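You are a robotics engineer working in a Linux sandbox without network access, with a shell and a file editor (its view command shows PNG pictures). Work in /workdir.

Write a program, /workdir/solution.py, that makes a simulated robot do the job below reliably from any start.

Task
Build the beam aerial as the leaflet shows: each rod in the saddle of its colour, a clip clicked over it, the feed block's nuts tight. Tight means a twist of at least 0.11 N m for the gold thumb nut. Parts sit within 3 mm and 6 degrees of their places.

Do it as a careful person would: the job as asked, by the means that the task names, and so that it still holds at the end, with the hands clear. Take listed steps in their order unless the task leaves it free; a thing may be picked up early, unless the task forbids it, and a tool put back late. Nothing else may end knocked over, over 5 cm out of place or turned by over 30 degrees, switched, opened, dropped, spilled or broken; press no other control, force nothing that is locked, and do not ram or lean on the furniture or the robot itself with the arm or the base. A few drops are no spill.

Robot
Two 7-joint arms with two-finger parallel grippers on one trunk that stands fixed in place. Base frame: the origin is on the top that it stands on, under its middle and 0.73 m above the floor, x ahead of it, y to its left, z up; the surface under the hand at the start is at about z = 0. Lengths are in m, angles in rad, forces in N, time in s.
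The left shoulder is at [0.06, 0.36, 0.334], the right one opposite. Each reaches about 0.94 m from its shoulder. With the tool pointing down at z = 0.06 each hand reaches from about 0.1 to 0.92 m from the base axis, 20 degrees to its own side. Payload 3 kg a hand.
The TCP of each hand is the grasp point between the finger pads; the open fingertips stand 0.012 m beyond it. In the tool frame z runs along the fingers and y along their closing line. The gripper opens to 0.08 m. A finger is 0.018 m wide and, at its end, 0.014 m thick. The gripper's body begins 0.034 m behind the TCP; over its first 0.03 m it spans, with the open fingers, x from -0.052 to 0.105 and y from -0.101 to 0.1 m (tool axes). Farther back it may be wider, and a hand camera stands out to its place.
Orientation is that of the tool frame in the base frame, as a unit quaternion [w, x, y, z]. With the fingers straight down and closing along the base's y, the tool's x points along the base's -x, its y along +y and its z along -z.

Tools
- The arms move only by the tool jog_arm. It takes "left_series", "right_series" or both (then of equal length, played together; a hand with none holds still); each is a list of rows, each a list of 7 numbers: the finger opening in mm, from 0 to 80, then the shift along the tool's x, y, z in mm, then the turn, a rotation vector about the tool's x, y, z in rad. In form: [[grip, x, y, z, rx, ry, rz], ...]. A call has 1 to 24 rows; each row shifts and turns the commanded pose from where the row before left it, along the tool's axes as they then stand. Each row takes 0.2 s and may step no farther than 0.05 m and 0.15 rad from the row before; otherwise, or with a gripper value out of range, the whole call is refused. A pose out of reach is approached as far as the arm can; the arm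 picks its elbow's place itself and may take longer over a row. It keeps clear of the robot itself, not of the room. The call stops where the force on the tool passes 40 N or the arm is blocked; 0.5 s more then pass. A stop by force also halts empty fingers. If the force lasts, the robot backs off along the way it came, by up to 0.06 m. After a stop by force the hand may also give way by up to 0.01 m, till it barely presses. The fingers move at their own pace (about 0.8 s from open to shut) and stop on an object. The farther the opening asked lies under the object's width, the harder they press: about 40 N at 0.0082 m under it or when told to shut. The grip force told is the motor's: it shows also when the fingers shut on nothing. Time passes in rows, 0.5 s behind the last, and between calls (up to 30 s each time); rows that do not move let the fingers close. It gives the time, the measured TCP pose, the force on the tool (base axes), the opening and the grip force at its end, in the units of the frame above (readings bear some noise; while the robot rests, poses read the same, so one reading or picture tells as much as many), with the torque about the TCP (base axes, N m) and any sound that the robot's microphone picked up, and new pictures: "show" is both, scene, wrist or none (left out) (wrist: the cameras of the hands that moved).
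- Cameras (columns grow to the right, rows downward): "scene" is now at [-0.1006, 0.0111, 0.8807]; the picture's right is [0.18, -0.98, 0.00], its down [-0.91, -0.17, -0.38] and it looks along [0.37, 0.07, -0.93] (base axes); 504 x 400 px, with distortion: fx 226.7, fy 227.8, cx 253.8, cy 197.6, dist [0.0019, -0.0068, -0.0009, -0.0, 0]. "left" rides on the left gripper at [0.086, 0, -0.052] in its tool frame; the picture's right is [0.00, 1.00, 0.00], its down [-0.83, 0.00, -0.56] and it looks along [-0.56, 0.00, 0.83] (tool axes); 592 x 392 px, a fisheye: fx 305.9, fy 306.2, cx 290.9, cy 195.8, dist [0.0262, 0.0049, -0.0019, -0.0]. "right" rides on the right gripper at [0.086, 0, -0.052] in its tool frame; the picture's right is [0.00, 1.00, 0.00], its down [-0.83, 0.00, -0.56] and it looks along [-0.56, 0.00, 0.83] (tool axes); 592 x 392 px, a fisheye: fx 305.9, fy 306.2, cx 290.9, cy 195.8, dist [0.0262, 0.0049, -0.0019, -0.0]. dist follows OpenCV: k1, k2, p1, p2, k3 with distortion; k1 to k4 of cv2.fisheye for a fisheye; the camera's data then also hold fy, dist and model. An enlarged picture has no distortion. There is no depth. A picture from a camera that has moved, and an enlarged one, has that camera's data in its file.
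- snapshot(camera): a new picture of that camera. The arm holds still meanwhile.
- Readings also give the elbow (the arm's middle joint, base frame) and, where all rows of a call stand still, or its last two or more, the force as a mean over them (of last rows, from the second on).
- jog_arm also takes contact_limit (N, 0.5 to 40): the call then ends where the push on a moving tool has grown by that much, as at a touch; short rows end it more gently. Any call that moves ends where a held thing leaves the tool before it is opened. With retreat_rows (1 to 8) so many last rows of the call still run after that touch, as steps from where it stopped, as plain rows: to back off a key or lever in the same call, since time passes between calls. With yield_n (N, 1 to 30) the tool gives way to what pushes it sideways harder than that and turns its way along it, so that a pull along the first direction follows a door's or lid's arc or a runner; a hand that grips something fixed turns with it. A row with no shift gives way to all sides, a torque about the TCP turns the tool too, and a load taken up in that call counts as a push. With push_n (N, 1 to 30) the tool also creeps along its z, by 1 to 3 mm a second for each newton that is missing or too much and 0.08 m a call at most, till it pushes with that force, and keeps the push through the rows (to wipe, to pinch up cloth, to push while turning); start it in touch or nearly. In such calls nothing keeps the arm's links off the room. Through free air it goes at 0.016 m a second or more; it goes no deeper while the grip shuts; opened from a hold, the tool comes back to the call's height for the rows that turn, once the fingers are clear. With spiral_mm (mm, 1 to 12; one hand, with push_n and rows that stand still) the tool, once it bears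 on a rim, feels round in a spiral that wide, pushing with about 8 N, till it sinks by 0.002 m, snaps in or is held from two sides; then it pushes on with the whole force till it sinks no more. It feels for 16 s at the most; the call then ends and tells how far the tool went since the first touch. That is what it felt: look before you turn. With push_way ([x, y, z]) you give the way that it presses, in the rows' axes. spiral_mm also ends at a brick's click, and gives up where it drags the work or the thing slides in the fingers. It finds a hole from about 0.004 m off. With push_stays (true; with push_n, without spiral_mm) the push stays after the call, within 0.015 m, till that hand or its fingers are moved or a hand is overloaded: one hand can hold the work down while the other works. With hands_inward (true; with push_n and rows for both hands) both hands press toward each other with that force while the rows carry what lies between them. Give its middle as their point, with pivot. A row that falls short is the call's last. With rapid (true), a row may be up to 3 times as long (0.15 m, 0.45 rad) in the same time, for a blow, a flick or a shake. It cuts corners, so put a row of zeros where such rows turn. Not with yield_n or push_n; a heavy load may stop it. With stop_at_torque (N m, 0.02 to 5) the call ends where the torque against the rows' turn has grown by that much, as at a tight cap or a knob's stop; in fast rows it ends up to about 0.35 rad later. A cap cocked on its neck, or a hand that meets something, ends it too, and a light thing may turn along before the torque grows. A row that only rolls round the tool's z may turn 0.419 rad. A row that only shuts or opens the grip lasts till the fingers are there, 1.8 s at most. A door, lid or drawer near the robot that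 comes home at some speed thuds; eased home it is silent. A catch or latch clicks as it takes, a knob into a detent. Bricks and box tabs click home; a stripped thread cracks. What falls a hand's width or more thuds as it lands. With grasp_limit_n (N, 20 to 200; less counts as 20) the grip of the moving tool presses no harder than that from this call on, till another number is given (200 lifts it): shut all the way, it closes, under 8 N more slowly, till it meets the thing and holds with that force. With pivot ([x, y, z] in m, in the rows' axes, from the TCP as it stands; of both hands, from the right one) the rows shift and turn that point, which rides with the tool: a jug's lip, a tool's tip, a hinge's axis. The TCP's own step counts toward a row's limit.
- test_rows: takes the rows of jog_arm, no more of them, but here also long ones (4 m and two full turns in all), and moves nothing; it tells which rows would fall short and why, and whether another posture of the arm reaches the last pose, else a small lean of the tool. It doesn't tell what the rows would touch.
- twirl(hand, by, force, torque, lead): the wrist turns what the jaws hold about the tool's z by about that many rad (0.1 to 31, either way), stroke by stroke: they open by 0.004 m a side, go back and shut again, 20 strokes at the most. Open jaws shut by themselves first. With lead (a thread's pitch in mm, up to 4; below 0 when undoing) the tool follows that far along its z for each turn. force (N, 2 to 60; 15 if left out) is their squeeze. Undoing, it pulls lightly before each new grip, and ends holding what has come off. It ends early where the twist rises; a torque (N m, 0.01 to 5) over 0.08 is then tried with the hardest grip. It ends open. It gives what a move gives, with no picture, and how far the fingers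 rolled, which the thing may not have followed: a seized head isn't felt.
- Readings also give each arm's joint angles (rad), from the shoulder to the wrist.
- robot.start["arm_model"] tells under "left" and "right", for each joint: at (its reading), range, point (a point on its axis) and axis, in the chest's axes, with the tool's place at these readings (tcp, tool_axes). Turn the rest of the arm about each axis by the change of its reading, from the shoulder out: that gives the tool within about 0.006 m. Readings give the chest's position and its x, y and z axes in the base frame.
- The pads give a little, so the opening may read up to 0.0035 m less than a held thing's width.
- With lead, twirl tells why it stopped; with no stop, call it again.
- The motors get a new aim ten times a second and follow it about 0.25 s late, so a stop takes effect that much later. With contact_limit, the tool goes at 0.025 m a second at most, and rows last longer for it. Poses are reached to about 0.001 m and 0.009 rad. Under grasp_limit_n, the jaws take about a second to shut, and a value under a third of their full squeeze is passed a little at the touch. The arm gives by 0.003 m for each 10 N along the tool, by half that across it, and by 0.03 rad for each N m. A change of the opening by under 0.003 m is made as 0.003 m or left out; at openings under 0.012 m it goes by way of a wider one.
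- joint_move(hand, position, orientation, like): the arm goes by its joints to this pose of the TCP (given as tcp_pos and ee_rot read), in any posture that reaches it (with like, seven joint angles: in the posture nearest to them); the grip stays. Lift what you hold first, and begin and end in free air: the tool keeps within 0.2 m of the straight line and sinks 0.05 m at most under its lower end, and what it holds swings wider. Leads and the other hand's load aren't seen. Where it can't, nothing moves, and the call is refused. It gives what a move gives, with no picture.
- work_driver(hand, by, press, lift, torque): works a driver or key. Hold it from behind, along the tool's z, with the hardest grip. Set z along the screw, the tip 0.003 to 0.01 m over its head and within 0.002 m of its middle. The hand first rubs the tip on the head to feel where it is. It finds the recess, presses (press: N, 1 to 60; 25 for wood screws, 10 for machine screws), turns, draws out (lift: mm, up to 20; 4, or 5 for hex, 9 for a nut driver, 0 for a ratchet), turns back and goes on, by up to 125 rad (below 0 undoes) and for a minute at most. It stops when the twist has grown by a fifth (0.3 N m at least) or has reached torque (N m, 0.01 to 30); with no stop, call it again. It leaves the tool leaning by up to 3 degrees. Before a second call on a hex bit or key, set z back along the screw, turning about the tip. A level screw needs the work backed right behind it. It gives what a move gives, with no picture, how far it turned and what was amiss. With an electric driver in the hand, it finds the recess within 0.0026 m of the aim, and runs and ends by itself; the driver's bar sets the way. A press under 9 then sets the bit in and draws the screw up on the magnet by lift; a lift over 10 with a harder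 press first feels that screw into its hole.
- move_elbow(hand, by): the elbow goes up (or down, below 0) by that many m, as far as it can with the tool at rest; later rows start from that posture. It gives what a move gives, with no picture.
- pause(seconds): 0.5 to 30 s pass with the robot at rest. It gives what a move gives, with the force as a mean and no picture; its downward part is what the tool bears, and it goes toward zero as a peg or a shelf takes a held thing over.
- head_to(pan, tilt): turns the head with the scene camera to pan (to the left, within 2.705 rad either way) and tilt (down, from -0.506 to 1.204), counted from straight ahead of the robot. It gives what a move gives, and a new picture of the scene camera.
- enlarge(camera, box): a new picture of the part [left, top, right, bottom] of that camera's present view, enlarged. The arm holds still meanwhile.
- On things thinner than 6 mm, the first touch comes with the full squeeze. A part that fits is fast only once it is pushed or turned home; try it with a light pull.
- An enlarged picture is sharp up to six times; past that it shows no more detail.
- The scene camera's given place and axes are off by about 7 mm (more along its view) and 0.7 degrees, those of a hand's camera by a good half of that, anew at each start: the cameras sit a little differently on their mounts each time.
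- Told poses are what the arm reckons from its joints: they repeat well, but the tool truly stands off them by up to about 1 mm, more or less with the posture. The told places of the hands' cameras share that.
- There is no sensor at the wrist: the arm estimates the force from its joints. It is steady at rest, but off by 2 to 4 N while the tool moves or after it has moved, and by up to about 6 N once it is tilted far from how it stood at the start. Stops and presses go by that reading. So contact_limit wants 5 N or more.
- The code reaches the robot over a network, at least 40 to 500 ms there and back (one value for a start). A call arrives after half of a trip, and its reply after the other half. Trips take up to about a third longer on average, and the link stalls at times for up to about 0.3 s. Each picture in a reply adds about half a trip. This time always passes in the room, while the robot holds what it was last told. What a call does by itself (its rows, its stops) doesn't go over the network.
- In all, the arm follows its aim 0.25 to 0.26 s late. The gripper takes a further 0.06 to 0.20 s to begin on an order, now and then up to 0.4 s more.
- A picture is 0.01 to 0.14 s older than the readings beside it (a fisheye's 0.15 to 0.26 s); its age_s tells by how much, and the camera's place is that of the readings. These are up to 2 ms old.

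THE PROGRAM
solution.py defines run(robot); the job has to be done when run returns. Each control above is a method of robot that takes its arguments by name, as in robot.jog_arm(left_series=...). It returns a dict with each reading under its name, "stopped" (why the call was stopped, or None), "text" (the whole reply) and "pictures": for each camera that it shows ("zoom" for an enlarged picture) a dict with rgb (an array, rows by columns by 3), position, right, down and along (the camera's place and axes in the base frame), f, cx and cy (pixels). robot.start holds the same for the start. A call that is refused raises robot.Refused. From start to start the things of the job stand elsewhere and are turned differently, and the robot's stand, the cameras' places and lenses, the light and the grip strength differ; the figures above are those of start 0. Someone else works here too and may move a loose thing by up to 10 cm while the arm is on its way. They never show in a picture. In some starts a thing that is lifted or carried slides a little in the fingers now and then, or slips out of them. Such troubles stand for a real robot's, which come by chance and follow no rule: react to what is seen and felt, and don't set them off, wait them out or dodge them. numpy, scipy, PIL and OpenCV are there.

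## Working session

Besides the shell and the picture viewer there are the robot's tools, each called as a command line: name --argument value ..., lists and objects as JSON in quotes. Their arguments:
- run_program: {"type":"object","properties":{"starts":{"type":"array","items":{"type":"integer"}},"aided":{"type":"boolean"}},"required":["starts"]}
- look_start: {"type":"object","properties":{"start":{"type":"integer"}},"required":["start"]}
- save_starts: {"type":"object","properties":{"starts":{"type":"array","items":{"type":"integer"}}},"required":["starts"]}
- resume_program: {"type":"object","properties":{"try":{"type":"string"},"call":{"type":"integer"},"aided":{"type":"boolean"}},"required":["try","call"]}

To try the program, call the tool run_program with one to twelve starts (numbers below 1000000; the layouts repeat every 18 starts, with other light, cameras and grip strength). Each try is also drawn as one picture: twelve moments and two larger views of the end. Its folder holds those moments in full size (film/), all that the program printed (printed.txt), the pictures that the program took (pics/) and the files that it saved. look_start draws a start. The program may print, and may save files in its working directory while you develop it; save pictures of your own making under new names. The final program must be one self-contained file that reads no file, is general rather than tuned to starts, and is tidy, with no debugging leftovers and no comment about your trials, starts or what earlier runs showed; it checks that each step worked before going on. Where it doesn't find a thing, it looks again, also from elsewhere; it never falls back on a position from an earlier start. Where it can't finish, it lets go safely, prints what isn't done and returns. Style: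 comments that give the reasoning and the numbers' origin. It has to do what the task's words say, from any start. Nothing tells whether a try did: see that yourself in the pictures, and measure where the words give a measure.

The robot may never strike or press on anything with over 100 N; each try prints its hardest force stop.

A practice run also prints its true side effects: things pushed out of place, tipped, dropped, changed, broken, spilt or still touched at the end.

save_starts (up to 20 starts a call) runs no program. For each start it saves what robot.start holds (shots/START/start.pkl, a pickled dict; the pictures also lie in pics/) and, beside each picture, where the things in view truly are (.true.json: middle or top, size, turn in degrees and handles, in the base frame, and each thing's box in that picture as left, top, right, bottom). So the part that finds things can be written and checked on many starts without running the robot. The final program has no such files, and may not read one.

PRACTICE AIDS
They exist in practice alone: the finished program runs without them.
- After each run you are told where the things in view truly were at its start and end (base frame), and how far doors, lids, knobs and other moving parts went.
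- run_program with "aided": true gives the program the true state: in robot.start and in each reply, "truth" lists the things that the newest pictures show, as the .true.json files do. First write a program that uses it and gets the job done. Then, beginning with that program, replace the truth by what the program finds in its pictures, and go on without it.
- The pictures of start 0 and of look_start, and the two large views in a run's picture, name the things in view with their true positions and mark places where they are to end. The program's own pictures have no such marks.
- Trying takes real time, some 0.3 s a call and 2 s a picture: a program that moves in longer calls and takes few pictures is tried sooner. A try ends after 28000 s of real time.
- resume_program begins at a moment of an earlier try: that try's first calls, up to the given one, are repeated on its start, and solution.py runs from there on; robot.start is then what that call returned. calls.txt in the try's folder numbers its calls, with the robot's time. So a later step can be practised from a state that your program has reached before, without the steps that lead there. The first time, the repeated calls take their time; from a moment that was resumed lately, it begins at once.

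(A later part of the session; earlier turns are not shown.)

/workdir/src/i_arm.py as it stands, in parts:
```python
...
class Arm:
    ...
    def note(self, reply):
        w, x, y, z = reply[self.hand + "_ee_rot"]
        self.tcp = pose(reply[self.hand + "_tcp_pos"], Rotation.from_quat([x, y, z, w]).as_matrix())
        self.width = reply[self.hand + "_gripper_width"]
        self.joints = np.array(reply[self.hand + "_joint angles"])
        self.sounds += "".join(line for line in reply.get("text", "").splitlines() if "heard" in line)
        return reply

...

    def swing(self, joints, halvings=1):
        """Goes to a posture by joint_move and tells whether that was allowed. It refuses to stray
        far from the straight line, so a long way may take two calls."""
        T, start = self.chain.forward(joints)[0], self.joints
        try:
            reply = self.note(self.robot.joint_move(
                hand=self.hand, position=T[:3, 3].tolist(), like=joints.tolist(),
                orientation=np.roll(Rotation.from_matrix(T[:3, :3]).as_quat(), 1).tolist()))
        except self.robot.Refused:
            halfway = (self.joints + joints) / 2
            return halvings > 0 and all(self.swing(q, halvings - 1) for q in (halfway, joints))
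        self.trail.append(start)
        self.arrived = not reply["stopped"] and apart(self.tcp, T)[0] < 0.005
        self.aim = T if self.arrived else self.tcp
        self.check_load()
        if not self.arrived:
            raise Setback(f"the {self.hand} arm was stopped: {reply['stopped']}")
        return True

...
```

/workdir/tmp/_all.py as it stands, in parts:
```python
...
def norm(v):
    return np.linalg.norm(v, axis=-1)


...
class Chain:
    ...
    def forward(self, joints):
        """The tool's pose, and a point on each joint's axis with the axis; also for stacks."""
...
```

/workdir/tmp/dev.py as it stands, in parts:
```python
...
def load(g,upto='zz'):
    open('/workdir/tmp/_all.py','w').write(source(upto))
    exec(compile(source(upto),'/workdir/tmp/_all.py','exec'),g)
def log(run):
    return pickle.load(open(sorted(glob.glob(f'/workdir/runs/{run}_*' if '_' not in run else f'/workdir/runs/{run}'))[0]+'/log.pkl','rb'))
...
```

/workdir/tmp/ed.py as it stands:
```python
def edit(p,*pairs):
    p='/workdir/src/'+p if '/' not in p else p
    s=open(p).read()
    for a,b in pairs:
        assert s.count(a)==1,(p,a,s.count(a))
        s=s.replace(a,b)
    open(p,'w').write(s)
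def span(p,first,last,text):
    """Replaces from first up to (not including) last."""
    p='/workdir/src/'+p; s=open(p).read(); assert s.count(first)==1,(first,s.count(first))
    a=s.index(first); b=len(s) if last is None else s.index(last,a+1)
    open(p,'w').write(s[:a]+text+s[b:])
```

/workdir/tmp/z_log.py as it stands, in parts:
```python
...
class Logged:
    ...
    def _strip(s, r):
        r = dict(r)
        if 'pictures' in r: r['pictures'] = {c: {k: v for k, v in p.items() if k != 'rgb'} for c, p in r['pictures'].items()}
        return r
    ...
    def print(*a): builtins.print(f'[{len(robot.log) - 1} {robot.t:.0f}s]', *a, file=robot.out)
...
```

```bash
cd /workdir; cat src/b_shapes.py; cat tmp/z_log.py; cat tmp/mk.sh
```

```text
# ----------------------------------------------------------------------------------------
# Shapes: unions of convex solids. Sizes are in mm, measured in enlarged pictures.
# ----------------------------------------------------------------------------------------

class Solid:
    """The convex hull of some corners (mm), grown by the radius of its rounded edges."""

    def __init__(self, corners, stuff, radius=0.0):
        self.corners = np.array(corners, float) * MM
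        self.stuff, self.radius = stuff, radius * MM
        hull = ConvexHull(self.corners)
        self.planes = np.unique(hull.equations.round(7), axis=0)
        self.planes[:, 3] -= self.radius
        edges = []
        for face, neighbours in enumerate(hull.neighbors):
            for corner, other in enumerate(neighbours):
                n1, n2 = hull.equations[face, :3], hull.equations[other, :3]
                if other > face and n1 @ n2 < 0.9999:
                    a, b = self.corners[np.delete(hull.simplices[face], corner)]
                    count = max(1, round(norm(b - a) / (1.5 * MM)))
                    for t in (np.arange(count) + 0.5) / count:
                        edges.append([a + t * (b - a), unit(b - a), n1, n2])
        # Points along the edges, each with the edge's direction and its two faces' normals.
        self.points, self.along, self.n1, self.n2 = np.array(edges).transpose(1, 0, 2)
        self.middle = self.corners.mean(0)
        self.reach = norm(self.corners - self.middle).max() + self.radius
        self.hull = self.corners + 0.9 * self.radius * np.sign(self.corners - self.middle)

    def hides(self, eye, points):
        """Which points this solid hides from the eye. Its skin, where its own edges lie,
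        doesn't count."""
        offsets = self.planes[:, 3] + 0.1 * MM + 0.45 * self.radius
        at_eye, at_point = self.planes[:, :3] @ eye + offsets, points @ self.planes[:, :3].T + offsets
        with np.errstate(divide="ignore", invalid="ignore"):
            t = at_eye / (at_eye - at_point)
        enter = np.where((at_eye > 0) & (at_point <= 0), t, 0).max(1)
        leave = np.where((at_eye <= 0) & (at_point > 0), t, 1).min(1)
        return (enter < leave) & ~((at_eye > 0) & (at_point > 0)).any(1)

    def gap(self, points):
        """The points' distance from the solid: exact beside a face, a little less at a corner."""
        return (points @ self.planes[:, :3].T + self.planes[:, 3]).max(-1)


def box(x, y, z, stuff, radius=0.0):
    """Each span is (from, to), or a width about zero."""
    spans = [sorted(s) if np.ndim(s) else (-s / 2, s / 2) for s in (x, y, z)]
    return Solid(list(itertools.product(*[(a + radius, b - radius) for a, b in spans])),
                 stuff, radius)


def lathe(rings, stuff, axis=2, at=(0, 0, 0), sides=20):
    """A round solid through rings of (place along the axis, diameter)."""
    angles = np.arange(sides) * 2 * np.pi / sides
    corners = [np.roll([d / 2 * np.cos(a), d / 2 * np.sin(a), h], axis - 2) + at
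               for h, d in rings for a in angles]
    return Solid(corners, stuff)


def cylinder(span, diameter, stuff, **more):
    return lathe([(span[0], diameter), (span[1], diameter)], stuff, **more)


COLOURS = ("red", "orange", "yellow", "green", "blue", "purple")
ROD_LENGTH = dict(zip(COLOURS, (174, 153, 150, 147, 144, 140)))

# Each part has its origin in its middle and, once it is built in, x along the boom and z up.


def rod_shape(colour):
    end = ROD_LENGTH[colour] / 2
    solids = [box(14, 22, 14, colour, 1.0)]
    for s in (-1, 1):
        solids += [cylinder((s * 11, s * (end - 14)), 6, "pale", axis=1, sides=12),
                   cylinder((s * (end - 14), s * end), 7, colour, axis=1, sides=12)]
    return solids


def block_shape():
    outline = [(sx * (29 + 4 * np.cos(a)), sy * (9 + 4 * np.sin(a)), z) for sx in (-1, 1)
               for sy in (-1, 1) for a in np.linspace(0, np.pi / 2, 5) for z in (-6, 6)]
    return [Solid(outline, "black", 1.0)] + [
        solid for s in (-1, 1) for solid in (
            cylinder((s * 14, s * 82), 6, "orange", axis=1, sides=12),
            cylinder((-7.05, 7.05), 5.6, "hole", at=(s * 22, 0, 0), sides=12))]


def nut_shape():
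    return [cylinder((-3.5, 6.5), 17.5, "gold"), cylinder((-6.5, -3.5), 11, "gold"),
            cylinder((-6.55, 6.55), 5.4, "hole", sides=12)]


def clip_shape():
    leg = [(10.45, 6.1), (13.6, 6.1), (13.6, -10.3), (11.5, -10.3), (10.45, -9.3)]
    return [box(27.1, 15.9, (6.1, 10.35), "steel", 0.9)] + [
        Solid([(s * x, y, z) for x, z in leg for y in (-7.95, 7.95)], "steel") for s in (-1, 1)]


SHAPES = {colour: rod_shape(colour) for colour in COLOURS}
SHAPES.update(block=block_shape(), nut=nut_shape(), clip=clip_shape())

# The boom's origin is on the table under the yellow saddle; x runs towards purple.
SADDLE_X = dict(zip(COLOURS, (-227, -67, 0, 67, 134, 201)))
SEAT_X = -147
STUD_X = (SEAT_X - 22, SEAT_X + 22)
STAND_X = (-195.3, 167.6)
DECK = 52  # height of the saddles' floors and of the feed block's seat
WALL = 58  # height of the saddles' walls and guide posts
STUD_TOP = 77.5


def saddle_shape(colour):
    x = SADDLE_X[colour]
    solids = [box((x - 16, x + 16), 29, (38, DECK), colour, 1.5)]
    for s in (-1, 1):
        solids += [box((x + s * 8.7, x + s * 10), 28.2, (DECK, WALL), colour),
                   box((x - 7.4, x + 7.4), (s * 12.7, s * 14.1), (DECK, WALL), colour)]
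        solids += [box((x + s * 10, x + s * 15), (t * 10, t * 13.1), (DECK, WALL), colour)
                   for t in (-1, 1)]
    return solids


def boom_shape():
    solids = [box((-253, 228), 20.3, (30.2, 49.9), "pale", 0.8),
              box((-256.5, -253), 21.6, (29.2, 50.8), "black", 0.8),
              box((228, 231.7), 21.6, (29.2, 50.8), "black", 0.8),
              box((SEAT_X - 35, SEAT_X + 35), 30, (38, DECK), "black", 1.5),
              cylinder((15, 24), 6, "gold", axis=1, at=(SEAT_X, 0, 45), sides=12)]
    solids += [lathe([(DECK, 4.8), (STUD_TOP - 3, 4.8), (STUD_TOP, 1.4)], "gold", at=(x, 0, 0),
                     sides=12) for x in STUD_X]
    for x, s in itertools.product(STAND_X, (-1, 1)):
        solids += [box((x - 10, x + 10), (s * 10, s * 16), (0, 47), "black", 1.0),
                   box((x - 7.5, x + 7.5), (s * 16, s * 32), (0, 4), "black", 1.0)]
    return solids + [solid for colour in COLOURS for solid in saddle_shape(colour)]


SHAPES["boom"] = boom_shape()

# The leaflet's origin is the middle of its foot, with y towards the wall. The sheet leans back
# by 30 degrees on a prop that ends 193 mm behind.
SHAPES["leaflet"] = [Solid([(x, y + t, z) for x in (-210, 210) for y, z in ((0, 2), (150, 263))
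                            for t in (0, 1.5)], "pale")]
LEAFLET_ROOM = Solid([(x, y, z) for x in (-210, 210)
                      for y, z in ((-2, 0), (150, 265), (193, 265), (193, 0))], "pale")


def skin(solids):
    """Points on a shape's surface, about 4 mm apart, its corners among them."""
    solids = [solid for solid in solids if solid.stuff != "hole"]
    points = [solid.hull for solid in solids]
    for solid in solids:
        for a, b, c in solid.hull[ConvexHull(solid.hull).simplices]:
            count = int(max(norm(b - a), norm(c - a)) / (2 * MM)) + 2
            s, t = np.array(np.nonzero(np.tri(count)[::-1]))[..., None] / (count - 1)
            points.append(a + s * (b - a) + t * (c - a))
    points = np.vstack(points)
    return points[np.unique(np.floor(points / (4 * MM)), axis=0, return_index=True)[1]]


SKINS = {kind: skin(solids) for kind, solids in SHAPES.items()}
CORNERS = {kind: np.vstack([solid.hull for solid in solids]) for kind, solids in SHAPES.items()}


def resting(kind, T):
    """T, raised or lowered till the part touches the bench."""
    return shift(z=-carry(T, CORNERS[kind])[:, 2].min()) @ T


class Seat:
    """The place of one part in the aerial: its middle at x and z (mm) on the boom."""

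    def __init__(self, name, kind, x, z, needs=None):
        self.name, self.kind, self.needs = name, kind, needs
        self.pose = shift(x * MM, 0, z * MM)


def leaflet_steps():
    """The seats in the leaflet's order: feed block, nuts, rods, clips."""
    block = Seat("feed block", "block", SEAT_X, 59)
    nuts = [Seat(f"thumb nut {k + 1}", "nut", x, 72.5, block) for k, x in enumerate(STUD_X)]
    rods = [Seat(f"{colour} rod", colour, SADDLE_X[colour], 61) for colour in COLOURS]
    clips = [Seat(f"clip on the {rod.name}", "clip", SADDLE_X[rod.kind], 62.3, rod) for rod in rods]
    return [block, *nuts, *rods, *clips]


SEATS = leaflet_steps()



import pickle, sys, time, traceback
np.set_printoptions(precision=4, suppress=True, linewidth=200)
class Logged:
    def __init__(s, robot):
        s._r, s.start, s.Refused, s.log, s.t = robot, robot.start, robot.Refused, [], 0
        s.out = open('out.txt', 'w')
        s.log.append(('start', {}, s._strip(robot.start)))
    def _strip(s, r):
        r = dict(r)
        if 'pictures' in r: r['pictures'] = {c: {k: v for k, v in p.items() if k != 'rgb'} for c, p in r['pictures'].items()}
        return r
    def save(s): pickle.dump(s.log, open('log.pkl', 'wb')); s.out.flush()
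    def __getattr__(s, name):
        def call(**kw):
            try: r = getattr(s._r, name)(**kw)
            except s.Refused as e:
                s.log.append((name, kw, 'REFUSED ' + str(e))); print('   REFUSED', name, str(e)[:150]); raise
            s.t = r.get('t', s.t); s.log.append((name, kw, s._strip(r)))
            extra = [l for l in r['text'].split('\n') if not l.startswith(('left', 'right', 't:', 'chest', 'head'))]
            if extra and name != 'enlarge': print('   .', name, ' | '.join(extra)[:260])
            return r
        return call
_run = run
def run(robot):
    global print
    robot = Logged(robot)
    import builtins
    def print(*a): builtins.print(f'[{len(robot.log) - 1} {robot.t:.0f}s]', *a, file=robot.out)
    try: _run(robot)
    except Exception:
        print(traceback.format_exc()); builtins.print(traceback.format_exc()[-300:])
    finally: robot.save()
#!/bin/sh
# usage: mk.sh extra files...  -> solution.py
cd /workdir; cat src/*.py "$@" > solution.py; python3 -c "import ast;ast.parse(open('solution.py').read())" && wc -l solution.py
```

```bash
cd /workdir/tmp; export OMP_NUM_THREADS=1 OPENBLAS_NUM_THREADS=1; python3 drops.py 018 019 020 021 2>&1 | cut -c1-170 | grep SLIP; cat ../src/e_match.py
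```

```text
# ----------------------------------------------------------------------------------------
# Finding shapes by their colours.
# ----------------------------------------------------------------------------------------

TABLE_RGB = np.array([140.0, 105.0, 75.0])  # the bench top in plain light


def table_colour(rgb):
    """The bench's colour in this picture: the densest cluster of colours near its brown."""
    logs = np.log(rgb[::6, ::6].reshape(-1, 3) + 5.0)
    mix = np.array([[1, -1, 0], [0, -1, 1], [0.05, 0.1, 0.05]])  # lightness counts little
    middle = np.log(TABLE_RGB + 5)
    for width in (0.12, 0.09, 0.06, 0.05, 0.04):
        weights = np.exp(-0.5 * (norm((logs - middle) @ mix.T) / width) ** 2) + 1e-12
        middle = weights @ logs / weights.sum()
    return np.exp(middle) - 5


def stuffs(view, table):
    """For each stuff a map, 0 to 1, of where the picture shows it. Scaling the bench to its
    plain colour takes out the camera's cast and exposure; the bench then has a hue of 28
    degrees and a saturation of 0.46, or down to 0.25 in the sun."""
    scaled = cv2.GaussianBlur(view.rgb.astype(np.float32), (0, 0), 0.6) * (TABLE_RGB / table)
    hue, saturation, value = cv2.split(cv2.cvtColor(scaled.astype(np.float32), cv2.COLOR_RGB2HSV))
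    value /= TABLE_RGB[0]
    # Where the camera is dazzled in all three colours, the scaling has only added a false tint.
    saturation *= ramp(view.rgb.min(2).astype(np.float32), 248, 230)

    def tint(middle, width, least):
        off = np.abs((hue - middle + 180) % 360 - 180)
        return (ramp(off, width + 4, width - 4) * ramp(saturation, least - 0.07, least + 0.07)
                * ramp(value, 0.12, 0.25))

    maps = {"red": tint(356, 16, 0.45), "orange": tint(27, 13, 0.66), "yellow": tint(52, 12, 0.45),
            "green": tint(115, 40, 0.3), "blue": tint(213, 20, 0.4), "purple": tint(282, 28, 0.33),
            "pale": ramp(saturation, 0.29, 0.17) * ramp(value, 0.45, 0.7),
            "black": ramp(saturation, 0.38, 0.26) * ramp(value, 0.85, 0.6)}
    # Steel takes on the light's colour, but keeps under half the saturation of the 0.1 m round it.
    zoom = 150 * view.eye[2] / view.f[0]
    coarse = cv2.resize((255 * saturation).astype(np.uint8), None, fx=zoom, fy=zoom, interpolation=cv2.INTER_AREA)
    around = cv2.resize(cv2.medianBlur(coarse, 15), view.size).clip(72, 120) / 255
    maps["steel"] = ramp(saturation / around, 0.75, 0.5) * ramp(value, 0.4, 0.65)
    maps["gold"] = np.maximum(maps["yellow"], tint(33, 12, 0.68))
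    maps["table"] = tint(28, 14, 0.2) * ramp(saturation, 0.68, 0.58)
    return maps


def covered(view, things, grown, capsules=((), (), ())):
    """A map of the pixels that the things and capsules cover, each grown by that many metres."""
    pieces = []
    for solids, T in things:
        for solid in solids:
            # Small solids by their corners; long ones are bent by the lens, so piece by piece.
            points = carry(T, solid.corners if solid.reach < 0.04 else solid.points[::5])
            along = points @ np.linalg.svd(points - points.mean(0), full_matrices=False)[2][0]
            pieces += [(points[(along >= start) & (along < start + 0.08)], grown + solid.radius)
                       for start in np.arange(along.min(), along.max(), 0.07)]
    ball = unit(np.array([p for p in itertools.product((-1, -0.4, 0.4, 1), repeat=3)]))
    for first, second, radius in zip(*capsules):
        centres = np.linspace(first, second, int(norm(second - first) / 0.06) + 2)
        pieces += [(np.vstack([a + radius * ball, b + radius * ball]), grown)
                   for a, b in zip(centres, centres[1:])]
    mask = np.zeros(view.rgb.shape[:2], np.uint8)
    for points, rim in pieces:
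        points = points[unit(points - view.eye) @ view.camera[:3, 2] > 0.2]
        if len(points) > 2:
            hull = cv2.convexHull(view.project(points).clip(-4000, 5000).astype(np.int32))
            width = 2 * rim * view.f[0] / norm(points - view.eye).mean()
            cv2.fillConvexPoly(mask, hull, 1)
            cv2.polylines(mask, [hull], True, 1, 1 + min(100, int(width)))
    return mask


def level_grid(centre, half, cell):
    steps = np.arange(-half, half + 1) * cell
    return np.stack(np.meshgrid(centre[0] + steps, centre[1] + steps, centre[2:]), -1)[:, :, 0]


def peaks(grid, share, least):
    """The places of a map's peaks, the highest first. Broad flat tops are left out: they are
    bigger things, such as the robot, the leaflet or the floor."""
    tops = (share > least) & (share >= cv2.dilate(share, np.ones((11, 11), np.uint8)))
    tops &= cv2.blur(share, (33, 33)) < 0.6 * share
    return grid[tops][np.argsort(-share[tops])]


def tops(hulls):
    """The corners of the level top faces of some solids."""
    return [corners[corners[:, 2] > corners[:, 2].max() - 1.1 * MM] for corners in hulls]


class Patch:
    """A level square through a shape, on which it is tried in several poses and shifts."""

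    def __init__(self, solids, poses, centre, slack, cell):
        self.poses, self.cell = [pose(centre) @ T for T in poses], cell
        self.centre = np.mean([T[:3, 3] for T in self.poses], 0)
        self.level = self.centre[2]
        # Seen at a slant, the shape covers up to half as much again.
        self.half = int(1.5 * max(norm(solid.middle) + solid.reach for solid in solids) / cell) + 6
        self.spare = int(slack / cell)
        self.grid = level_grid(self.centre, self.half + self.spare, cell)
        steps = range(-self.spare, self.spare + 1, 1 + self.spare // 9)
        self.moves = np.array(list(itertools.product(steps, repeat=2)))

    def index(self, points):
        return ((points - self.centre)[:, :2] / self.cell + self.half).clip(0, 2 * self.half)

    @staticmethod
    def stride(points):
        return 1 + len(points) // 160

    def cells(self, indices):
        """For each shift, where some of these cells (column, row) lie in the flattened grid."""
        rows = np.array([1, len(self.grid)])
        return (indices[::self.stride(indices)] @ rows)[None] + ((self.moves + self.spare) @ rows)[:, None]

    def best(self, scores):
        table = np.array([scores(T) for T in self.poses])
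        k, move = np.unravel_index(table.argmax(), table.shape)
        return float(table.max()), shift(*self.moves[move] * self.cell) @ self.poses[k]


class Survey:
    """A view's colour maps, less what known things hide, seen from above on level planes."""

    def __init__(self, view, table):
        self.view, self.blockers = view, []
        self.maps = {name: share.astype(np.float32) for name, share in stuffs(view, table).items()}
        self.maps["seen"] = np.ones(view.rgb.shape[:2], np.float32)

    def hide(self, things, grown, *capsules):
        self.blockers += things
        mask = covered(self.view, things, grown, *capsules) > 0
        for share in self.maps.values():
            share[mask] = 0

    def at(self, name, points):
        pixels = self.view.project(points).astype(np.float32)
        return cv2.remap(self.maps[name], pixels, None, cv2.INTER_LINEAR)

    def slants(self, grid):
        """For a grid on a level plane, the picture's edges as complex numbers: up to 1 in size,
        at twice the angle of the edge's normal, so that dark to light counts as light to dark."""
        colours = self.view.profile(self.view.project(grid))
        down, right = np.gradient(colours, axis=(0, 1))
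        change = 2 * (right + 1j * down)
        seen = cv2.erode(self.at("seen", grid), np.ones((3, 3), np.uint8))
        return seen * (change ** 2).sum(2) / ((np.abs(change) ** 2).sum(2) + EDGE ** 2)

    def plane(self, height, cell):
        eye = self.view.eye
        return level_grid([*eye[:2], height], int(min(0.9, 1.6 * (eye[2] - height)) / cell), cell)

    def blobs(self, name, height, size):
        """Places on the plane at that height round which a fair share of a patch of that size
        shows the stuff."""
        grid = self.plane(height, size / 8)
        return peaks(grid, cv2.GaussianBlur(self.at(name, grid), (0, 0), 3), 0.15)

    def knots(self, height):
        """Places where edges of many directions meet, as at a part but not at a shadow's rim."""
        grid = self.plane(height, 1.5 * MM)
        slants = self.slants(grid)
        total, real, imaginary = (cv2.GaussianBlur(part.astype(np.float32), (0, 0), 5)
                                  for part in (np.abs(slants), slants.real, slants.imag))
        return peaks(grid, total - np.hypot(real, imaginary), 0.12)

    def onto(self, level, points):
        """Where the eye sees the points on the plane at that height."""
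        rays = points - self.view.eye
        return self.view.eye + rays * ((level - self.view.eye[2]) / rays[:, 2:])

    def match(self, solids, poses, centre, slack, cell=MM):
        """Tries each pose, given about the centre, shifted level by up to slack. Gives the best
        with its score: 1 where each stuff fills its outline and ends there."""
        patch, rim = Patch(solids, poses, centre, slack, cell), np.ones((9, 9), np.uint8)
        names = sorted({solid.stuff for solid in solids} & set(self.maps))
        maps = {name: self.at(name, patch.grid).ravel() for name in [*names, "seen"]}

        def share(name, mask):
            cells = patch.cells(np.argwhere(mask)[:, ::-1])
            seen = maps["seen"][cells].sum(1)
            return maps[name][cells].sum(1) / (seen + 1), seen / max(1, cells.shape[1])

        def filled(hulls):
            mask = np.zeros((2 * patch.half + 1,) * 2, np.uint8)
            for corners in hulls:
                outline = (8 * patch.index(self.onto(patch.level, corners))).astype(np.int32)
                cv2.fillConvexPoly(mask, cv2.convexHull(outline), 1, shift=3)
            return mask

        def scores(T):
            score = 0
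            for name in names:
                hulls = [carry(T, solid.hull) for solid in solids if solid.stuff == name]
                whole = filled(hulls)
                # Steel mirrors the bench in its sides, so only its top faces are sure to be pale.
                mask = filled(tops(hulls)) if name == "steel" else whole
                (inside, seen), (outside, _) = share(name, mask), share(name, cv2.dilate(whole, rim) - whole)
                # What is mostly hidden can't vouch for much.
                score += (inside - outside) * ramp(seen, 0.1, 0.6) / len(names)
            return score

        return patch.best(scores)

    def trace(self, solids, poses, centre, slack):
        """As match, but scored by the edges alone. These last where the sun bleaches a colour
        or a face lies in deep shade."""
        patch = Patch(solids, poses, centre, slack, MM)
        slants, shown = self.slants(patch.grid).ravel(), self.at("seen", patch.grid).ravel()

        def scores(T):
            points, along = edges_from(self.view.eye, solids, T)[:2]
            here, ahead = (self.onto(patch.level, carry(T, points + k * MM * along)) for k in (0, 1))
            normals = np.exp(-2j * bearing((ahead - here).T))[::patch.stride(points)]
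            cells = patch.cells(np.rint(patch.index(here)).astype(int))
            seen = shown[cells].mean(1)
            return -(slants[cells] * normals).real.mean(1) / (seen + 0.01) * ramp(seen, 0.1, 0.6)

        return patch.best(scores)

    def shares(self, solids, T, names):
        """For each of the stuffs, the share of the solids' picture that shows it."""
        inside = covered(self.view, [(solids, T)], 0) > 0
        return [self.maps[name][inside].sum() / (self.maps["seen"][inside].sum() + 1) for name in names]

    def on_bench(self, solids, T):
        """Whether it is mostly the bench that shows from 3 to 12 mm round the solids."""
        inner, outer = (covered(self.view, [(solids, T)], width * MM) for width in (3, 12))
        return self.maps["table"][outer > inner].sum() > 0.5 * self.maps["seen"][outer > inner].sum()


def find_boom(survey):
    """The boom's pose and a score, from the row of its six coloured saddles."""
    spots = np.array([[x * MM, 0, 0.05] for x in SADDLE_X.values()])
    best = 0.0, None
    for colour in ("green", "blue", "purple", "red"):
        for blob in survey.blobs(colour, 0.05, 0.03)[:6]:
            poses = np.array([pose(blob * [1, 1, 0], (0, 0, yaw)) @ shift(-SADDLE_X[colour] * MM)
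                              for yaw in np.arange(0, 360, 1.5) * DEG])
            patch = np.array(list(itertools.product((-8, 0, 8), (-8, 0, 8), (0,)))) * MM
            score = np.mean([survey.at(name, np.einsum("nij,pj->npi", poses[:, :3, :3], spot + patch)
                                       + poses[:, None, :3, 3]).mean(1)
                             for name, spot in zip(COLOURS, spots)], 0)
            if score.max() > best[0]:
                best = score.max(), poses[score.argmax()]
    return best
```

```bash
cd /workdir/tmp; export OMP_NUM_THREADS=1 OPENBLAS_NUM_THREADS=1; python3 drops.py 019 020 021 2>&1 | cut -c1-170 | grep SLIP; python3 drops.py 019 020 021 2>&1 | grep -v SLIP | cut -c1-100 | tail -22
```

```text
rt6 157 SLIP yellow pick 8 bench dt 7.5 z 0.13 from pick 0.19 flew 0.01 ends [ 0.12 -0.1 ]
rt6 297 SLIP clip pick 17 bench dt 4.3 z 0.13 from pick 0.04 flew 0.07 ends [ 0.03 -0.13]
367 275 SLIP clip pick 16 bench dt 8.1 z 0.14 from pick 0.09 flew 0.06 ends [-0.36  0.17]
367 549 SLIP clip pick 33 bench dt 5.3 z 0.18 from pick 0.04 flew 0.21 ends [-0.2  0.3]
370 76 SLIP block pick 3 bench dt 1.9 z 0.02 from pick 0.06 flew 0.04 ends [ 0.04 -0.04]
375 406 SLIP clip pick 23 bench dt 1.9 z 0.13 from pick 0.01 flew 0.07 ends [0.36 0.02]
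375 474 SLIP clip pick 28 seat dt 3.3 z 0.14 from pick 0.12 flew 0.10 ends [-0.35  0.04]
376 364 SLIP clip pick 20 bench dt 4.4 z 0.12 from pick 0.03 flew 0.00 ends [-0.23 -0.16]
376 546 SLIP clip pick 31 seat dt 27.9 z 0.05 from pick 0.00 flew 0.08 ends [0.34 0.15]
390 297 SLIP purple pick 15 seat dt 1.1 z 0.08 from pick 0.00 flew 0.01 ends [-0.55  0.12]
403 166 SLIP yellow pick 9 seat dt 3.6 z 0.12 from pick 0.02 flew 0.00 ends [0.33 0.03]
403 328 SLIP clip pick 20 bench dt 3.6 z 0.09 from pick 0.03 flew 0.02 ends [ 0.11 -0.11]
403 340 SLIP clip pick 21 bench dt 6.6 z 0.13 from pick 0.07 flew 0.06 ends [ 0.04 -0.15]
403 516 SLIP clip pick 32 bench dt 12.8 z 0.07 from pick 0.40 flew 0.08 ends [ 0.3  -0.05]
440 196 SLIP yellow pick 10 bench dt 7.0 z 0.04 from pick 0.28 flew 0.02 ends [0.31 0.16]
464 82 SLIP block pick 4 seat dt 1.5 z 0.08 from pick 0.02 flew 0.02 ends [-0.2   0.07]
rt5 144 MOVED nut pick 8 by 0.08 [-0.01 -0.2 ] [-0.09 -0.16]
rt6 320 MOVED clip pick 19 by 0.05 [-0.34  0.17] [-0.39  0.2 ]
rt8 186 MOVED yellow pick 10 by 0.08 [0.06 0.08] [-0.02  0.1 ]
rt9 57 MOVED clip pick 2 by 0.07 [-0.09  0.08] [-0.02  0.05]
360 107 MOVED nut pick 5 by 0.09 [-0.05 -0.13] [-0.05 -0.05]
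361 48 MOVED purple pick 1 by nan [-0.28 -0.15] [nan nan]
361 560 MOVED clip pick 24 by 0.02 [-0.72 -0.32] [-0.71 -0.33]
372 131 MOVED clip pick 5 by 0.06 [0.06 0.05] [0.01 0.02]
373 80 MOVED clip pick 4 by 0.05 [-0.11  0.03] [-0.06  0.03]
374 45 MOVED blue pick 1 by 0.06 [ 0.02 -0.12] [-0.02 -0.07]
391 149 MOVED nut pick 7 by 0.07 [0.01 0.16] [-0.06  0.15]
429 64 MOVED clip pick 2 by 0.08 [-0.14 -0.08] [-0.2  -0.13]
440 407 MOVED yellow pick 24 by 0.06 [-0. -0.] [0.05 0.01]
440 414 MOVED yellow pick 25 by 0.06 [-0. -0.] [0.05 0.01]
440 435 MOVED yellow pick 26 by 0.09 [ 0.06 -0.01] [-0.02  0.04]
440 441 MOVED yellow pick 26 by 0.10 [-0.02  0.04] [-0.   -0.06]
440 468 MOVED yellow pick 26 by nan [-0.   -0.06] [nan nan]
452 64 MOVED clip pick 2 by 0.06 [0.03 0.04] [0.03 0.1 ]
477 167 MOVED red pick 9 by 0.37 [-0.19 -0.11] [-0.32  0.23]
477 187 MOVED red pick 11 by 0.09 [-0.34  0.14] [-0.32  0.23]
489 172 MOVED orange pick 9 by 0.09 [0.32 0.01] [ 0.33 -0.08]
```

```bash
cd /workdir/tmp; cp -r ../src src_021; cat ed.py; cat ../src/a_head.py ../src/c_view.py
```

```text
def edit(p,*pairs):
    p='/workdir/src/'+p if '/' not in p else p
    s=open(p).read()
    for a,b in pairs:
        assert s.count(a)==1,(p,a,s.count(a))
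        s=s.replace(a,b)
    open(p,'w').write(s)
def span(p,first,last,text):
    """Replaces from first up to (not including) last."""
    p='/workdir/src/'+p; s=open(p).read(); assert s.count(first)==1,(first,s.count(first))
    a=s.index(first); b=len(s) if last is None else s.index(last,a+1)
    open(p,'w').write(s[:a]+text+s[b:])
import heapq
import itertools

import cv2
import numpy as np
from scipy.optimize import least_squares
from scipy.spatial import ConvexHull, cKDTree
from scipy.spatial.transform import Rotation

MM = 1e-3
DEG = np.pi / 180
HANDS = ("left", "right")
UP = np.array([0.0, 0.0, 1.0])


# ----------------------------------------------------------------------------------------
# Poses are 4 x 4 matrices in the base frame.
# ----------------------------------------------------------------------------------------

def pose(at=(0, 0, 0), turn=(0, 0, 0)):
    """A pose from a place and a rotation vector or matrix."""
    T = np.eye(4)
    T[:3, :3] = turn if np.shape(turn) == (3, 3) else cv2.Rodrigues(np.array(turn, float))[0]
    T[:3, 3] = at
    return T


def shift(x=0.0, y=0.0, z=0.0):
    return pose((x, y, z))


def turn(x=0.0, y=0.0, z=0.0):
    return pose(turn=(x, y, z))


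def downward(at, yaw):
    """The tool pointing down with its fingers closing along that bearing."""
    return pose(at, (0, 0, yaw - np.pi / 2)) @ turn(y=np.pi)


def about(point, spin):
    """The turn by a rotation vector about a point."""
    return pose(point, spin) @ pose(-point)


def bearing(v):
    return np.arctan2(v[1], v[0])


def inverse(T):
    return pose(-T[:3, :3].T @ T[:3, 3], T[:3, :3].T)


def carry(T, points):
    return np.asarray(points) @ T[:3, :3].T + T[:3, 3]


def rotvec(T):
    return Rotation.from_matrix(T[..., :3, :3]).as_rotvec()


def norm(v):
    return np.linalg.norm(v, axis=-1)


def unit(v):
    return v / np.maximum(norm(v), 1e-12)[..., None]


def apart(A, B):
    """The distance and the angle between two poses."""
    return norm(A[:3, 3] - B[:3, 3]), norm(rotvec(inverse(A) @ B))


def ramp(x, zero, one):
    return np.clip((x - zero) / (one - zero), 0, 1)


# ----------------------------------------------------------------------------------------
# Pictures, and fitting a shape's edges to them.
# ----------------------------------------------------------------------------------------

class View:
    """A picture with its camera; fix is the pose of the true camera in the told one."""

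    def __init__(self, picture, fix=None):
        self.picture = picture
        axes = np.column_stack([picture[k] for k in ("right", "down", "along")])
        self.told = pose(picture["position"], Rotation.from_matrix(axes).as_matrix())
        self.camera = self.told if fix is None else self.told @ fix
        self.f = np.array([picture["f"], picture.get("fy", picture["f"])])
        self.centre = np.array([picture["cx"], picture["cy"]])
        self.rgb = np.asarray(picture["rgb"])
        self.size = np.array(self.rgb.shape[1::-1])
        self.smooth = None

    @property
    def eye(self):
        return self.camera[:3, 3]

    def project(self, points):
        local = (points - self.eye) @ self.camera[:3, :3]
        model, k = self.picture.get("model"), self.picture.get("dist")
        if model == "fisheye":
            r = np.maximum(norm(local[..., :2]), 1e-9)
            a = np.minimum(np.arctan2(r, local[..., 2]), 1.5)
            flat = local[..., :2] * (a * np.polyval([*k[::-1], 1], a * a) / r)[..., None]
        else:
            flat = local[..., :2] / np.maximum(local[..., 2:], 1e-4)
            if model:  # The tangential terms move a point by under a pixel and are left out.
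                r2 = np.minimum((flat ** 2).sum(-1, keepdims=True), 3)
                flat = flat * np.polyval([k[4], k[1], k[0], 1], r2)
        return flat * self.f + self.centre

    def shows(self, pixels, margin=2):
        return ((pixels >= margin) & (pixels <= self.size - 1 - margin)).all(-1)

    def scale(self, point):
        """Pixels to the metre at that point."""
        across = unit(np.cross(point - self.eye, self.camera[:3, 1]))
        return norm(self.project(point + MM * across) - self.project(point)) / MM

    def profile(self, pixels):
        """Colours at the pixels, as lightness and two colour differences of like weight."""
        if self.smooth is None:
            mix = np.array([[0.3, 0.5, 0.2], [1.0, -1.0, 0.0], [-0.4, -0.4, 0.8]], np.float32)
            self.smooth = cv2.GaussianBlur(np.log(self.rgb.astype(np.float32) + 25) @ mix.T,
                                           (0, 0), 0.8)
        return cv2.remap(self.smooth, pixels.astype(np.float32), None, cv2.INTER_LINEAR,
                         borderMode=cv2.BORDER_REPLICATE)


def hidden(eye, points, things):
    """Which points the things, pairs of (solids, pose), hide from the eye."""
    out = np.zeros(len(points), bool)
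    rays = unit(points - eye)
    for solids, T in things:
        middles = carry(T, [solid.middle for solid in solids]) - eye
        off_ray = (middles ** 2).sum(1)[:, None] - (middles @ rays.T) ** 2
        near = off_ray < np.array([solid.reach for solid in solids])[:, None] ** 2
        for k in np.nonzero(near.any(1))[0]:
            own = (np.vstack([eye, points[near[k]]]) - T[:3, 3]) @ T[:3, :3]
            out[near[k]] |= solids[k].hides(own[0], own[1:])
    return out


def edges_from(eye, solids, T, blockers=()):
    """Points on the shape's edges that are in sight from the eye, the edges' directions, the way
    out across them (all in the shape's frame), and which are on an outline, not a crease."""
    own_eye, found = carry(inverse(T), eye), []
    for solid in solids:
        sight = unit(own_eye - solid.points)
        front1, front2 = (sight * solid.n1).sum(1) > 0, (sight * solid.n2).sum(1) > 0
        outline = front1 != front2
        keep = outline | (front1 & front2 & ((solid.n1 * solid.n2).sum(1) < 0.8))
        keep &= np.abs((solid.along * sight).sum(1)) < 0.95
        found.append(np.column_stack([solid.points, solid.along, sight, solid.n1 + solid.n2, outline,
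                                      np.full(len(keep), solid.radius)])[keep])
    points, along, sight, out, outline, radius = np.hsplit(np.vstack(found), [3, 6, 9, 12, 13])
    side = unit(np.cross(along, sight))
    side *= np.sign((side * out).sum(1, keepdims=True))
    points = points + radius * np.where(outline, side, unit(out))
    keep = ~hidden(eye, carry(T, points), [(solids, T), *blockers])
    return points[keep], along[keep], side[keep], outline[keep, 0] > 0


def edges_seen(view, solids, T, blockers=()):
    """The points on edges that the view shows, the edges' normals in the picture, and which are
    on an outline."""
    found = edges_from(view.eye, solids, T, blockers)
    shown = view.shows(view.project(carry(T, found[0])), 4)
    points, along, side, outline = (column[shown] for column in found)
    pixels = view.project(carry(T, points))
    tangent = unit(view.project(carry(T, points + 0.2 * MM * along)) - pixels)
    normals = tangent[:, ::-1] * [1, -1]
    outward = view.project(carry(T, points + 0.2 * MM * side)) - pixels
    normals *= np.where((normals * outward).sum(1) < 0, -1, 1)[:, None]
    return points, normals, outline
```

```bash
cd /workdir/tmp; export OMP_NUM_THREADS=1 OPENBLAS_NUM_THREADS=1; python3 - <<'E'
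from ed import *
span('i_arm.py','    def swing(self, joints, halvings=1):','        self.trail.append(start)','''    def swing(self, joints, halvings=3):
        """Goes to a posture on the straight line in joint space, and tells whether that was allowed.
        Where that line takes the tool 0.2 m off the straight line in space, or 0.05 m under its
        lower end, joint_move would pick a way of its own; so such a line is gone in halves."""
        start = self.joints
        tools = self.chain.forward(np.linspace(start, joints, 15))[0]
        T, path = tools[-1], tools[:, :3, 3]
        if (norm(path - np.linspace(path[0], path[-1], 15)).max() > 0.16
                or path[:, 2].min() < path[[0, -1], 2].min() - 0.03):
            return halvings > 0 and all(self.swing(q, halvings - 1) for q in ((start + joints) / 2, joints))
        try:
            reply = self.note(self.robot.joint_move(
                hand=self.hand, position=T[:3, 3].tolist(), like=joints.tolist(),
                orientation=np.roll(Rotation.from_matrix(T[:3, :3]).as_quat(), 1).tolist()))
        except self.robot.Refused:
            return False
''')
edit('/workdir/tmp/z_log.py',("            try: r = getattr(s._r, name)(**kw)\n","            cpu = time.process_time() - s.cpu\n            try: r = getattr(s._r, name)(**kw)\n"),
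("s.t = r.get('t', s.t); s.log.append((name, kw, s._strip(r)))","s.t = r.get('t', s.t); s.log.append((name, kw, dict(s._strip(r), cpu=cpu))); s.cpu = time.process_time()"),
("        s.out = open('out.txt', 'w')\n","        s.out = open('out.txt', 'w'); s.cpu = time.process_time()\n"))
E
python3 - <<'E'
from dev import *
rows=pickle.load(open('t40.pkl','rb'))
# refusals with small deviation: what followed?
for i,r in enumerate(rows):
    if r[3] and r[0]>='019': print(r[0],r[1],r[2],'dq',round(r[5],2),'dev',round(r[6],2),'to',np.round(r[10],2),'next',[(x[3]) for x in rows[i+1:i+3]])
E
tmp=1; grep -c . ../runs/021_start379/out.txt; cat ../runs/021_start*/out.txt | grep -B1 -A0 "snap" | grep -c snap; python3 - <<'E'
from dev import *
import collections
c=collections.Counter()
for d in sorted(glob.glob('/workdir/runs/021_*')):
    L=pickle.load(open(d+'/log.pkl','rb'))
    for n,kw,r in L:
        if isinstance(r,str): continue
        if n=='jog_arm' and ('snap' in r['text'] or kw.get('push_n',0)>12): c[(kw.get('push_n'),'snap' in r['text'],bool(r['stopped']))]+=1
print(c)
E
```

```text
019_start5 424 left dq 3.01 dev 0.04 to [1.31 0.25 0.04 2.38 2.18 0.48 0.54] next [False, False]
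019_start6 345 left dq 2.54 dev 0.06 to [-0.11 -0.06 -0.13  2.77  1.64  0.27 -2.17] next [False, False]
019_start8 166 right dq 2.46 dev 0.22 to [ 0.53  0.1   0.16  2.5   0.2   0.75 -2.62] next [True, True]
019_start8 167 right dq 1.23 dev 0.08 to [ 0.05  0.06  0.11  2.63  1.43  0.12 -1.69] next [True, False]
019_start8 168 right dq 1.87 dev 0.15 to [ 0.25  0.1   0.14  2.54  0.79  0.45 -2.12] next [False, False]
019_start8 521 left dq 1.83 dev 0.02 to [ 0.32  1.02  1.1   1.82 -0.27  1.48  0.94] next [False, False]
019_start9 2 right dq 1.51 dev 0.25 to [-1.4  -0.18 -0.    1.21 -0.    2.11 -0.  ] next [False, False]
019_start9 201 right dq 1.04 dev 0.02 to [ 1.4   0.37 -1.31  2.54 -1.53 -0.05 -0.61] next [False, False]
019_start9 317 right dq 3.42 dev 0.12 to [ 0.88  0.4  -1.23  2.42 -2.33 -0.16 -3.37] next [False, True]
019_start9 319 right dq 1.73 dev 0.04 to [ 0.88  0.4  -1.23  2.42 -2.33 -0.16 -3.37] next [True, False]
019_start9 320 right dq 1.26 dev 0.02 to [ 0.68  0.42 -1.07  2.35 -2.03  0.03 -2.91] next [False, False]
020_start361 346 right dq 1.86 dev 0.06 to [ 1.5   0.29 -1.54  2.46  0.45  0.72 -2.74] next [False, False]
020_start361 684 left dq 1.38 dev 0.11 to [-0.06 -0.15 -0.17  2.01  0.02  1.31 -1.36] next [False, False]
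020_start362 179 left dq 3.23 dev 0.04 to [0.57 0.14 0.65 2.55 0.5  0.48 1.29] next [False, False]
020_start367 457 right dq 3.41 dev 0.12 to [-0.85  0.07  0.26  2.66  1.5   0.8   0.55] next [False, False]
020_start372 244 right dq 3.07 dev 0.04 to [ 0.76  0.11 -1.07  2.65 -0.42  0.37  1.58] next [True, True]
020_start372 245 right dq 1.53 dev 0.03 to [ 0.37  0.06 -0.53  2.72  1.12 -0.07  0.45] next [True, True]
020_start372 246 right dq 2.33 dev 0.05 to [ 0.52  0.11 -0.8   2.67  0.32  0.17  1.07] next [True, True]
020_start372 247 right dq 1.16 dev 0.02 to [ 0.25  0.06 -0.39  2.73  1.48 -0.17  0.2 ] next [True, True]
020_start372 248 right dq 2.04 dev 0.05 to [ 0.53  0.05 -0.74  2.66  0.61  0.07  0.79] next [True, True]
020_start372 249 right dq 1.02 dev 0.02 to [ 0.25  0.03 -0.36  2.73  1.63 -0.22  0.06] next [True, True]
020_start372 250 right dq 2.65 dev 0.43 to [-1.4  -0.18  0.    1.21  0.    2.11 -0.  ] next [True, True]
020_start372 251 right dq 1.32 dev 0.13 to [-0.71 -0.09  0.01  2.    1.32  0.8  -0.34] next [True, True]
020_start372 252 right dq 2.29 dev 0.32 to [-1.2  -0.16  0.01  1.45  0.36  1.72 -0.08] next [True, False]
020_start372 253 right dq 1.15 dev 0.1 to [-0.61 -0.08  0.01  2.12  1.5   0.61 -0.37] next [False, True]
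020_start372 255 right dq 2.21 dev 0.3 to [-1.4  -0.18  0.    1.21  0.    2.11 -0.  ] next [False, False]
020_start372 476 left dq 2.6 dev 0.11 to [ 0.66  0.02 -0.44  2.66  2.13  0.1  -2.26] next [False, False]
020_start377 187 right dq 1.38 dev 0.08 to [-1.    0.24  1.06  2.48  1.55  0.2  -0.23] next [False, False]
021_start379 285 right dq 2.52 dev 0.1 to [ 0.26  0.04 -0.37  2.64  2.03  0.12 -2.19] next [False, False]
021_start390 194 right dq 2.92 dev 0.03 to [ 0.85  0.16 -1.3   2.7  -0.28  0.29  1.33] next [True, True]
021_start390 195 right dq 1.46 dev 0.02 to [ 0.37  0.08 -0.6   2.75  1.18 -0.11  0.34] next [True, True]
021_start390 196 right dq 2.22 dev 0.03 to [ 0.57  0.14 -0.96  2.7   0.42  0.1   0.88] next [True, True]
021_start390 197 right dq 1.11 dev 0.01 to [ 0.23  0.08 -0.43  2.75  1.53 -0.2   0.12] next [True, False]
021_start390 198 right dq 1.94 dev 0.04 to [ 0.56  0.08 -0.86  2.69  0.69  0.01  0.63] next [False, True]
021_start390 200 right dq 1.05 dev 0.01 to [ 0.56  0.08 -0.86  2.69  0.69  0.01  0.63] next [True, True]
021_start390 201 right dq 2.36 dev 0.3 to [-1.4  -0.18 -0.    1.22  0.    2.11 -0.  ] next [True, True]
021_start390 202 right dq 1.18 dev 0.1 to [-0.58 -0.06 -0.19  1.97  0.87  0.93 -0.04] next [True, True]
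021_start390 203 right dq 2.0 dev 0.25 to [-1.16 -0.16 -0.04  1.44  0.24  1.75 -0.01] next [True, True]
021_start390 204 right dq 1.0 dev 0.07 to [-0.47 -0.05 -0.21  2.08  0.99  0.75 -0.05] next [True, False]
021_start390 205 right dq 1.56 dev 0.17 to [-0.82 -0.13 -0.16  1.69  0.58  1.31 -0.06] next [False, False]
021_start391 76 left dq 2.27 dev 0.4 to [-1.7   0.5   1.72  2.94 -2.29  0.28  1.65] next [False, True]
021_start391 78 left dq 1.15 dev 0.16 to [-1.7   0.5   1.72  2.94 -2.29  0.28  1.65] next [False, True]
021_start391 80 left dq 0.25 dev 0.02 to [-1.7   0.5   1.72  2.94 -2.29  0.28  1.65] next [False, True]
021_start391 82 left dq 0.17 dev 0.0 to [-1.7   0.5   1.72  2.94 -2.29  0.28  1.65] next [False, True]
021_start391 84 left dq 0.08 dev 0.0 to [-1.7   0.5   1.72  2.94 -2.29  0.28  1.65] next [True, False]
021_start391 85 left dq 0.04 dev 0.0 to [-1.68  0.49  1.69  2.91 -2.27  0.3   1.61] next [False, True]
021_start391 87 left dq 2.29 dev 0.4 to [-1.7   0.5   1.72  2.94 -2.29  0.28  1.65] next [False, True]
021_start391 89 left dq 1.16 dev 0.16 to [-1.7   0.5   1.72  2.94 -2.29  0.28  1.65] next [False, True]
021_start391 91 left dq 0.26 dev 0.02 to [-1.7   0.5   1.72  2.94 -2.29  0.28  1.65] next [False, True]
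021_start391 93 left dq 0.17 dev 0.0 to [-1.7   0.5   1.72  2.94 -2.29  0.28  1.65] next [False, True]
021_start391 95 left dq 0.07 dev 0.0 to [-1.7   0.5   1.72  2.94 -2.29  0.28  1.65] next [True, False]
021_start391 96 left dq 0.04 dev 0.0 to [-1.68  0.49  1.69  2.9  -2.26  0.3   1.62] next [False, False]
021_start403 419 right dq 3.26 dev 0.1 to [-0.45  0.15  0.13  2.53  1.92  0.61  0.56] next [False, False]
021_start403 512 right dq 2.05 dev 0.03 to [-1.    0.16  1.2   2.48  0.47  1.01 -0.84] next [False, False]
021_start429 486 right dq 2.51 dev 0.01 to [ 0.52  0.91  0.88  1.64 -0.31  1.73  0.56] next [False, False]
021_start440 171 right dq 2.46 dev 0.22 to [ 0.52  0.1   0.16  2.5   0.2   0.75 -2.62] next [True, True]
021_start440 172 right dq 1.23 dev 0.08 to [ 0.15  0.05  0.01  2.63  1.43  0.12 -1.69] next [True, False]
021_start440 173 right dq 1.87 dev 0.16 to [ 0.3   0.1   0.09  2.54  0.79  0.45 -2.12] next [False, False]
021_start452 269 right dq 1.61 dev 0.01 to [ 0.85  0.3  -0.75  2.4   2.5  -0.08 -2.  ] next [False, False]
021_start477 217 right dq 1.02 dev 0.02 to [ 1.39  0.38 -1.31  2.55 -1.51 -0.05 -0.63] next [False, False]
021_start501 350 right dq 1.19 dev 0.01 to [ 0.66  0.37 -0.78  2.4   2.27 -0.12 -1.55] next [False, False]
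298
110
Counter({(16, True, False): 43, (16, False, False): 25, (None, True, False): 15, (23, True, False): 10})
```

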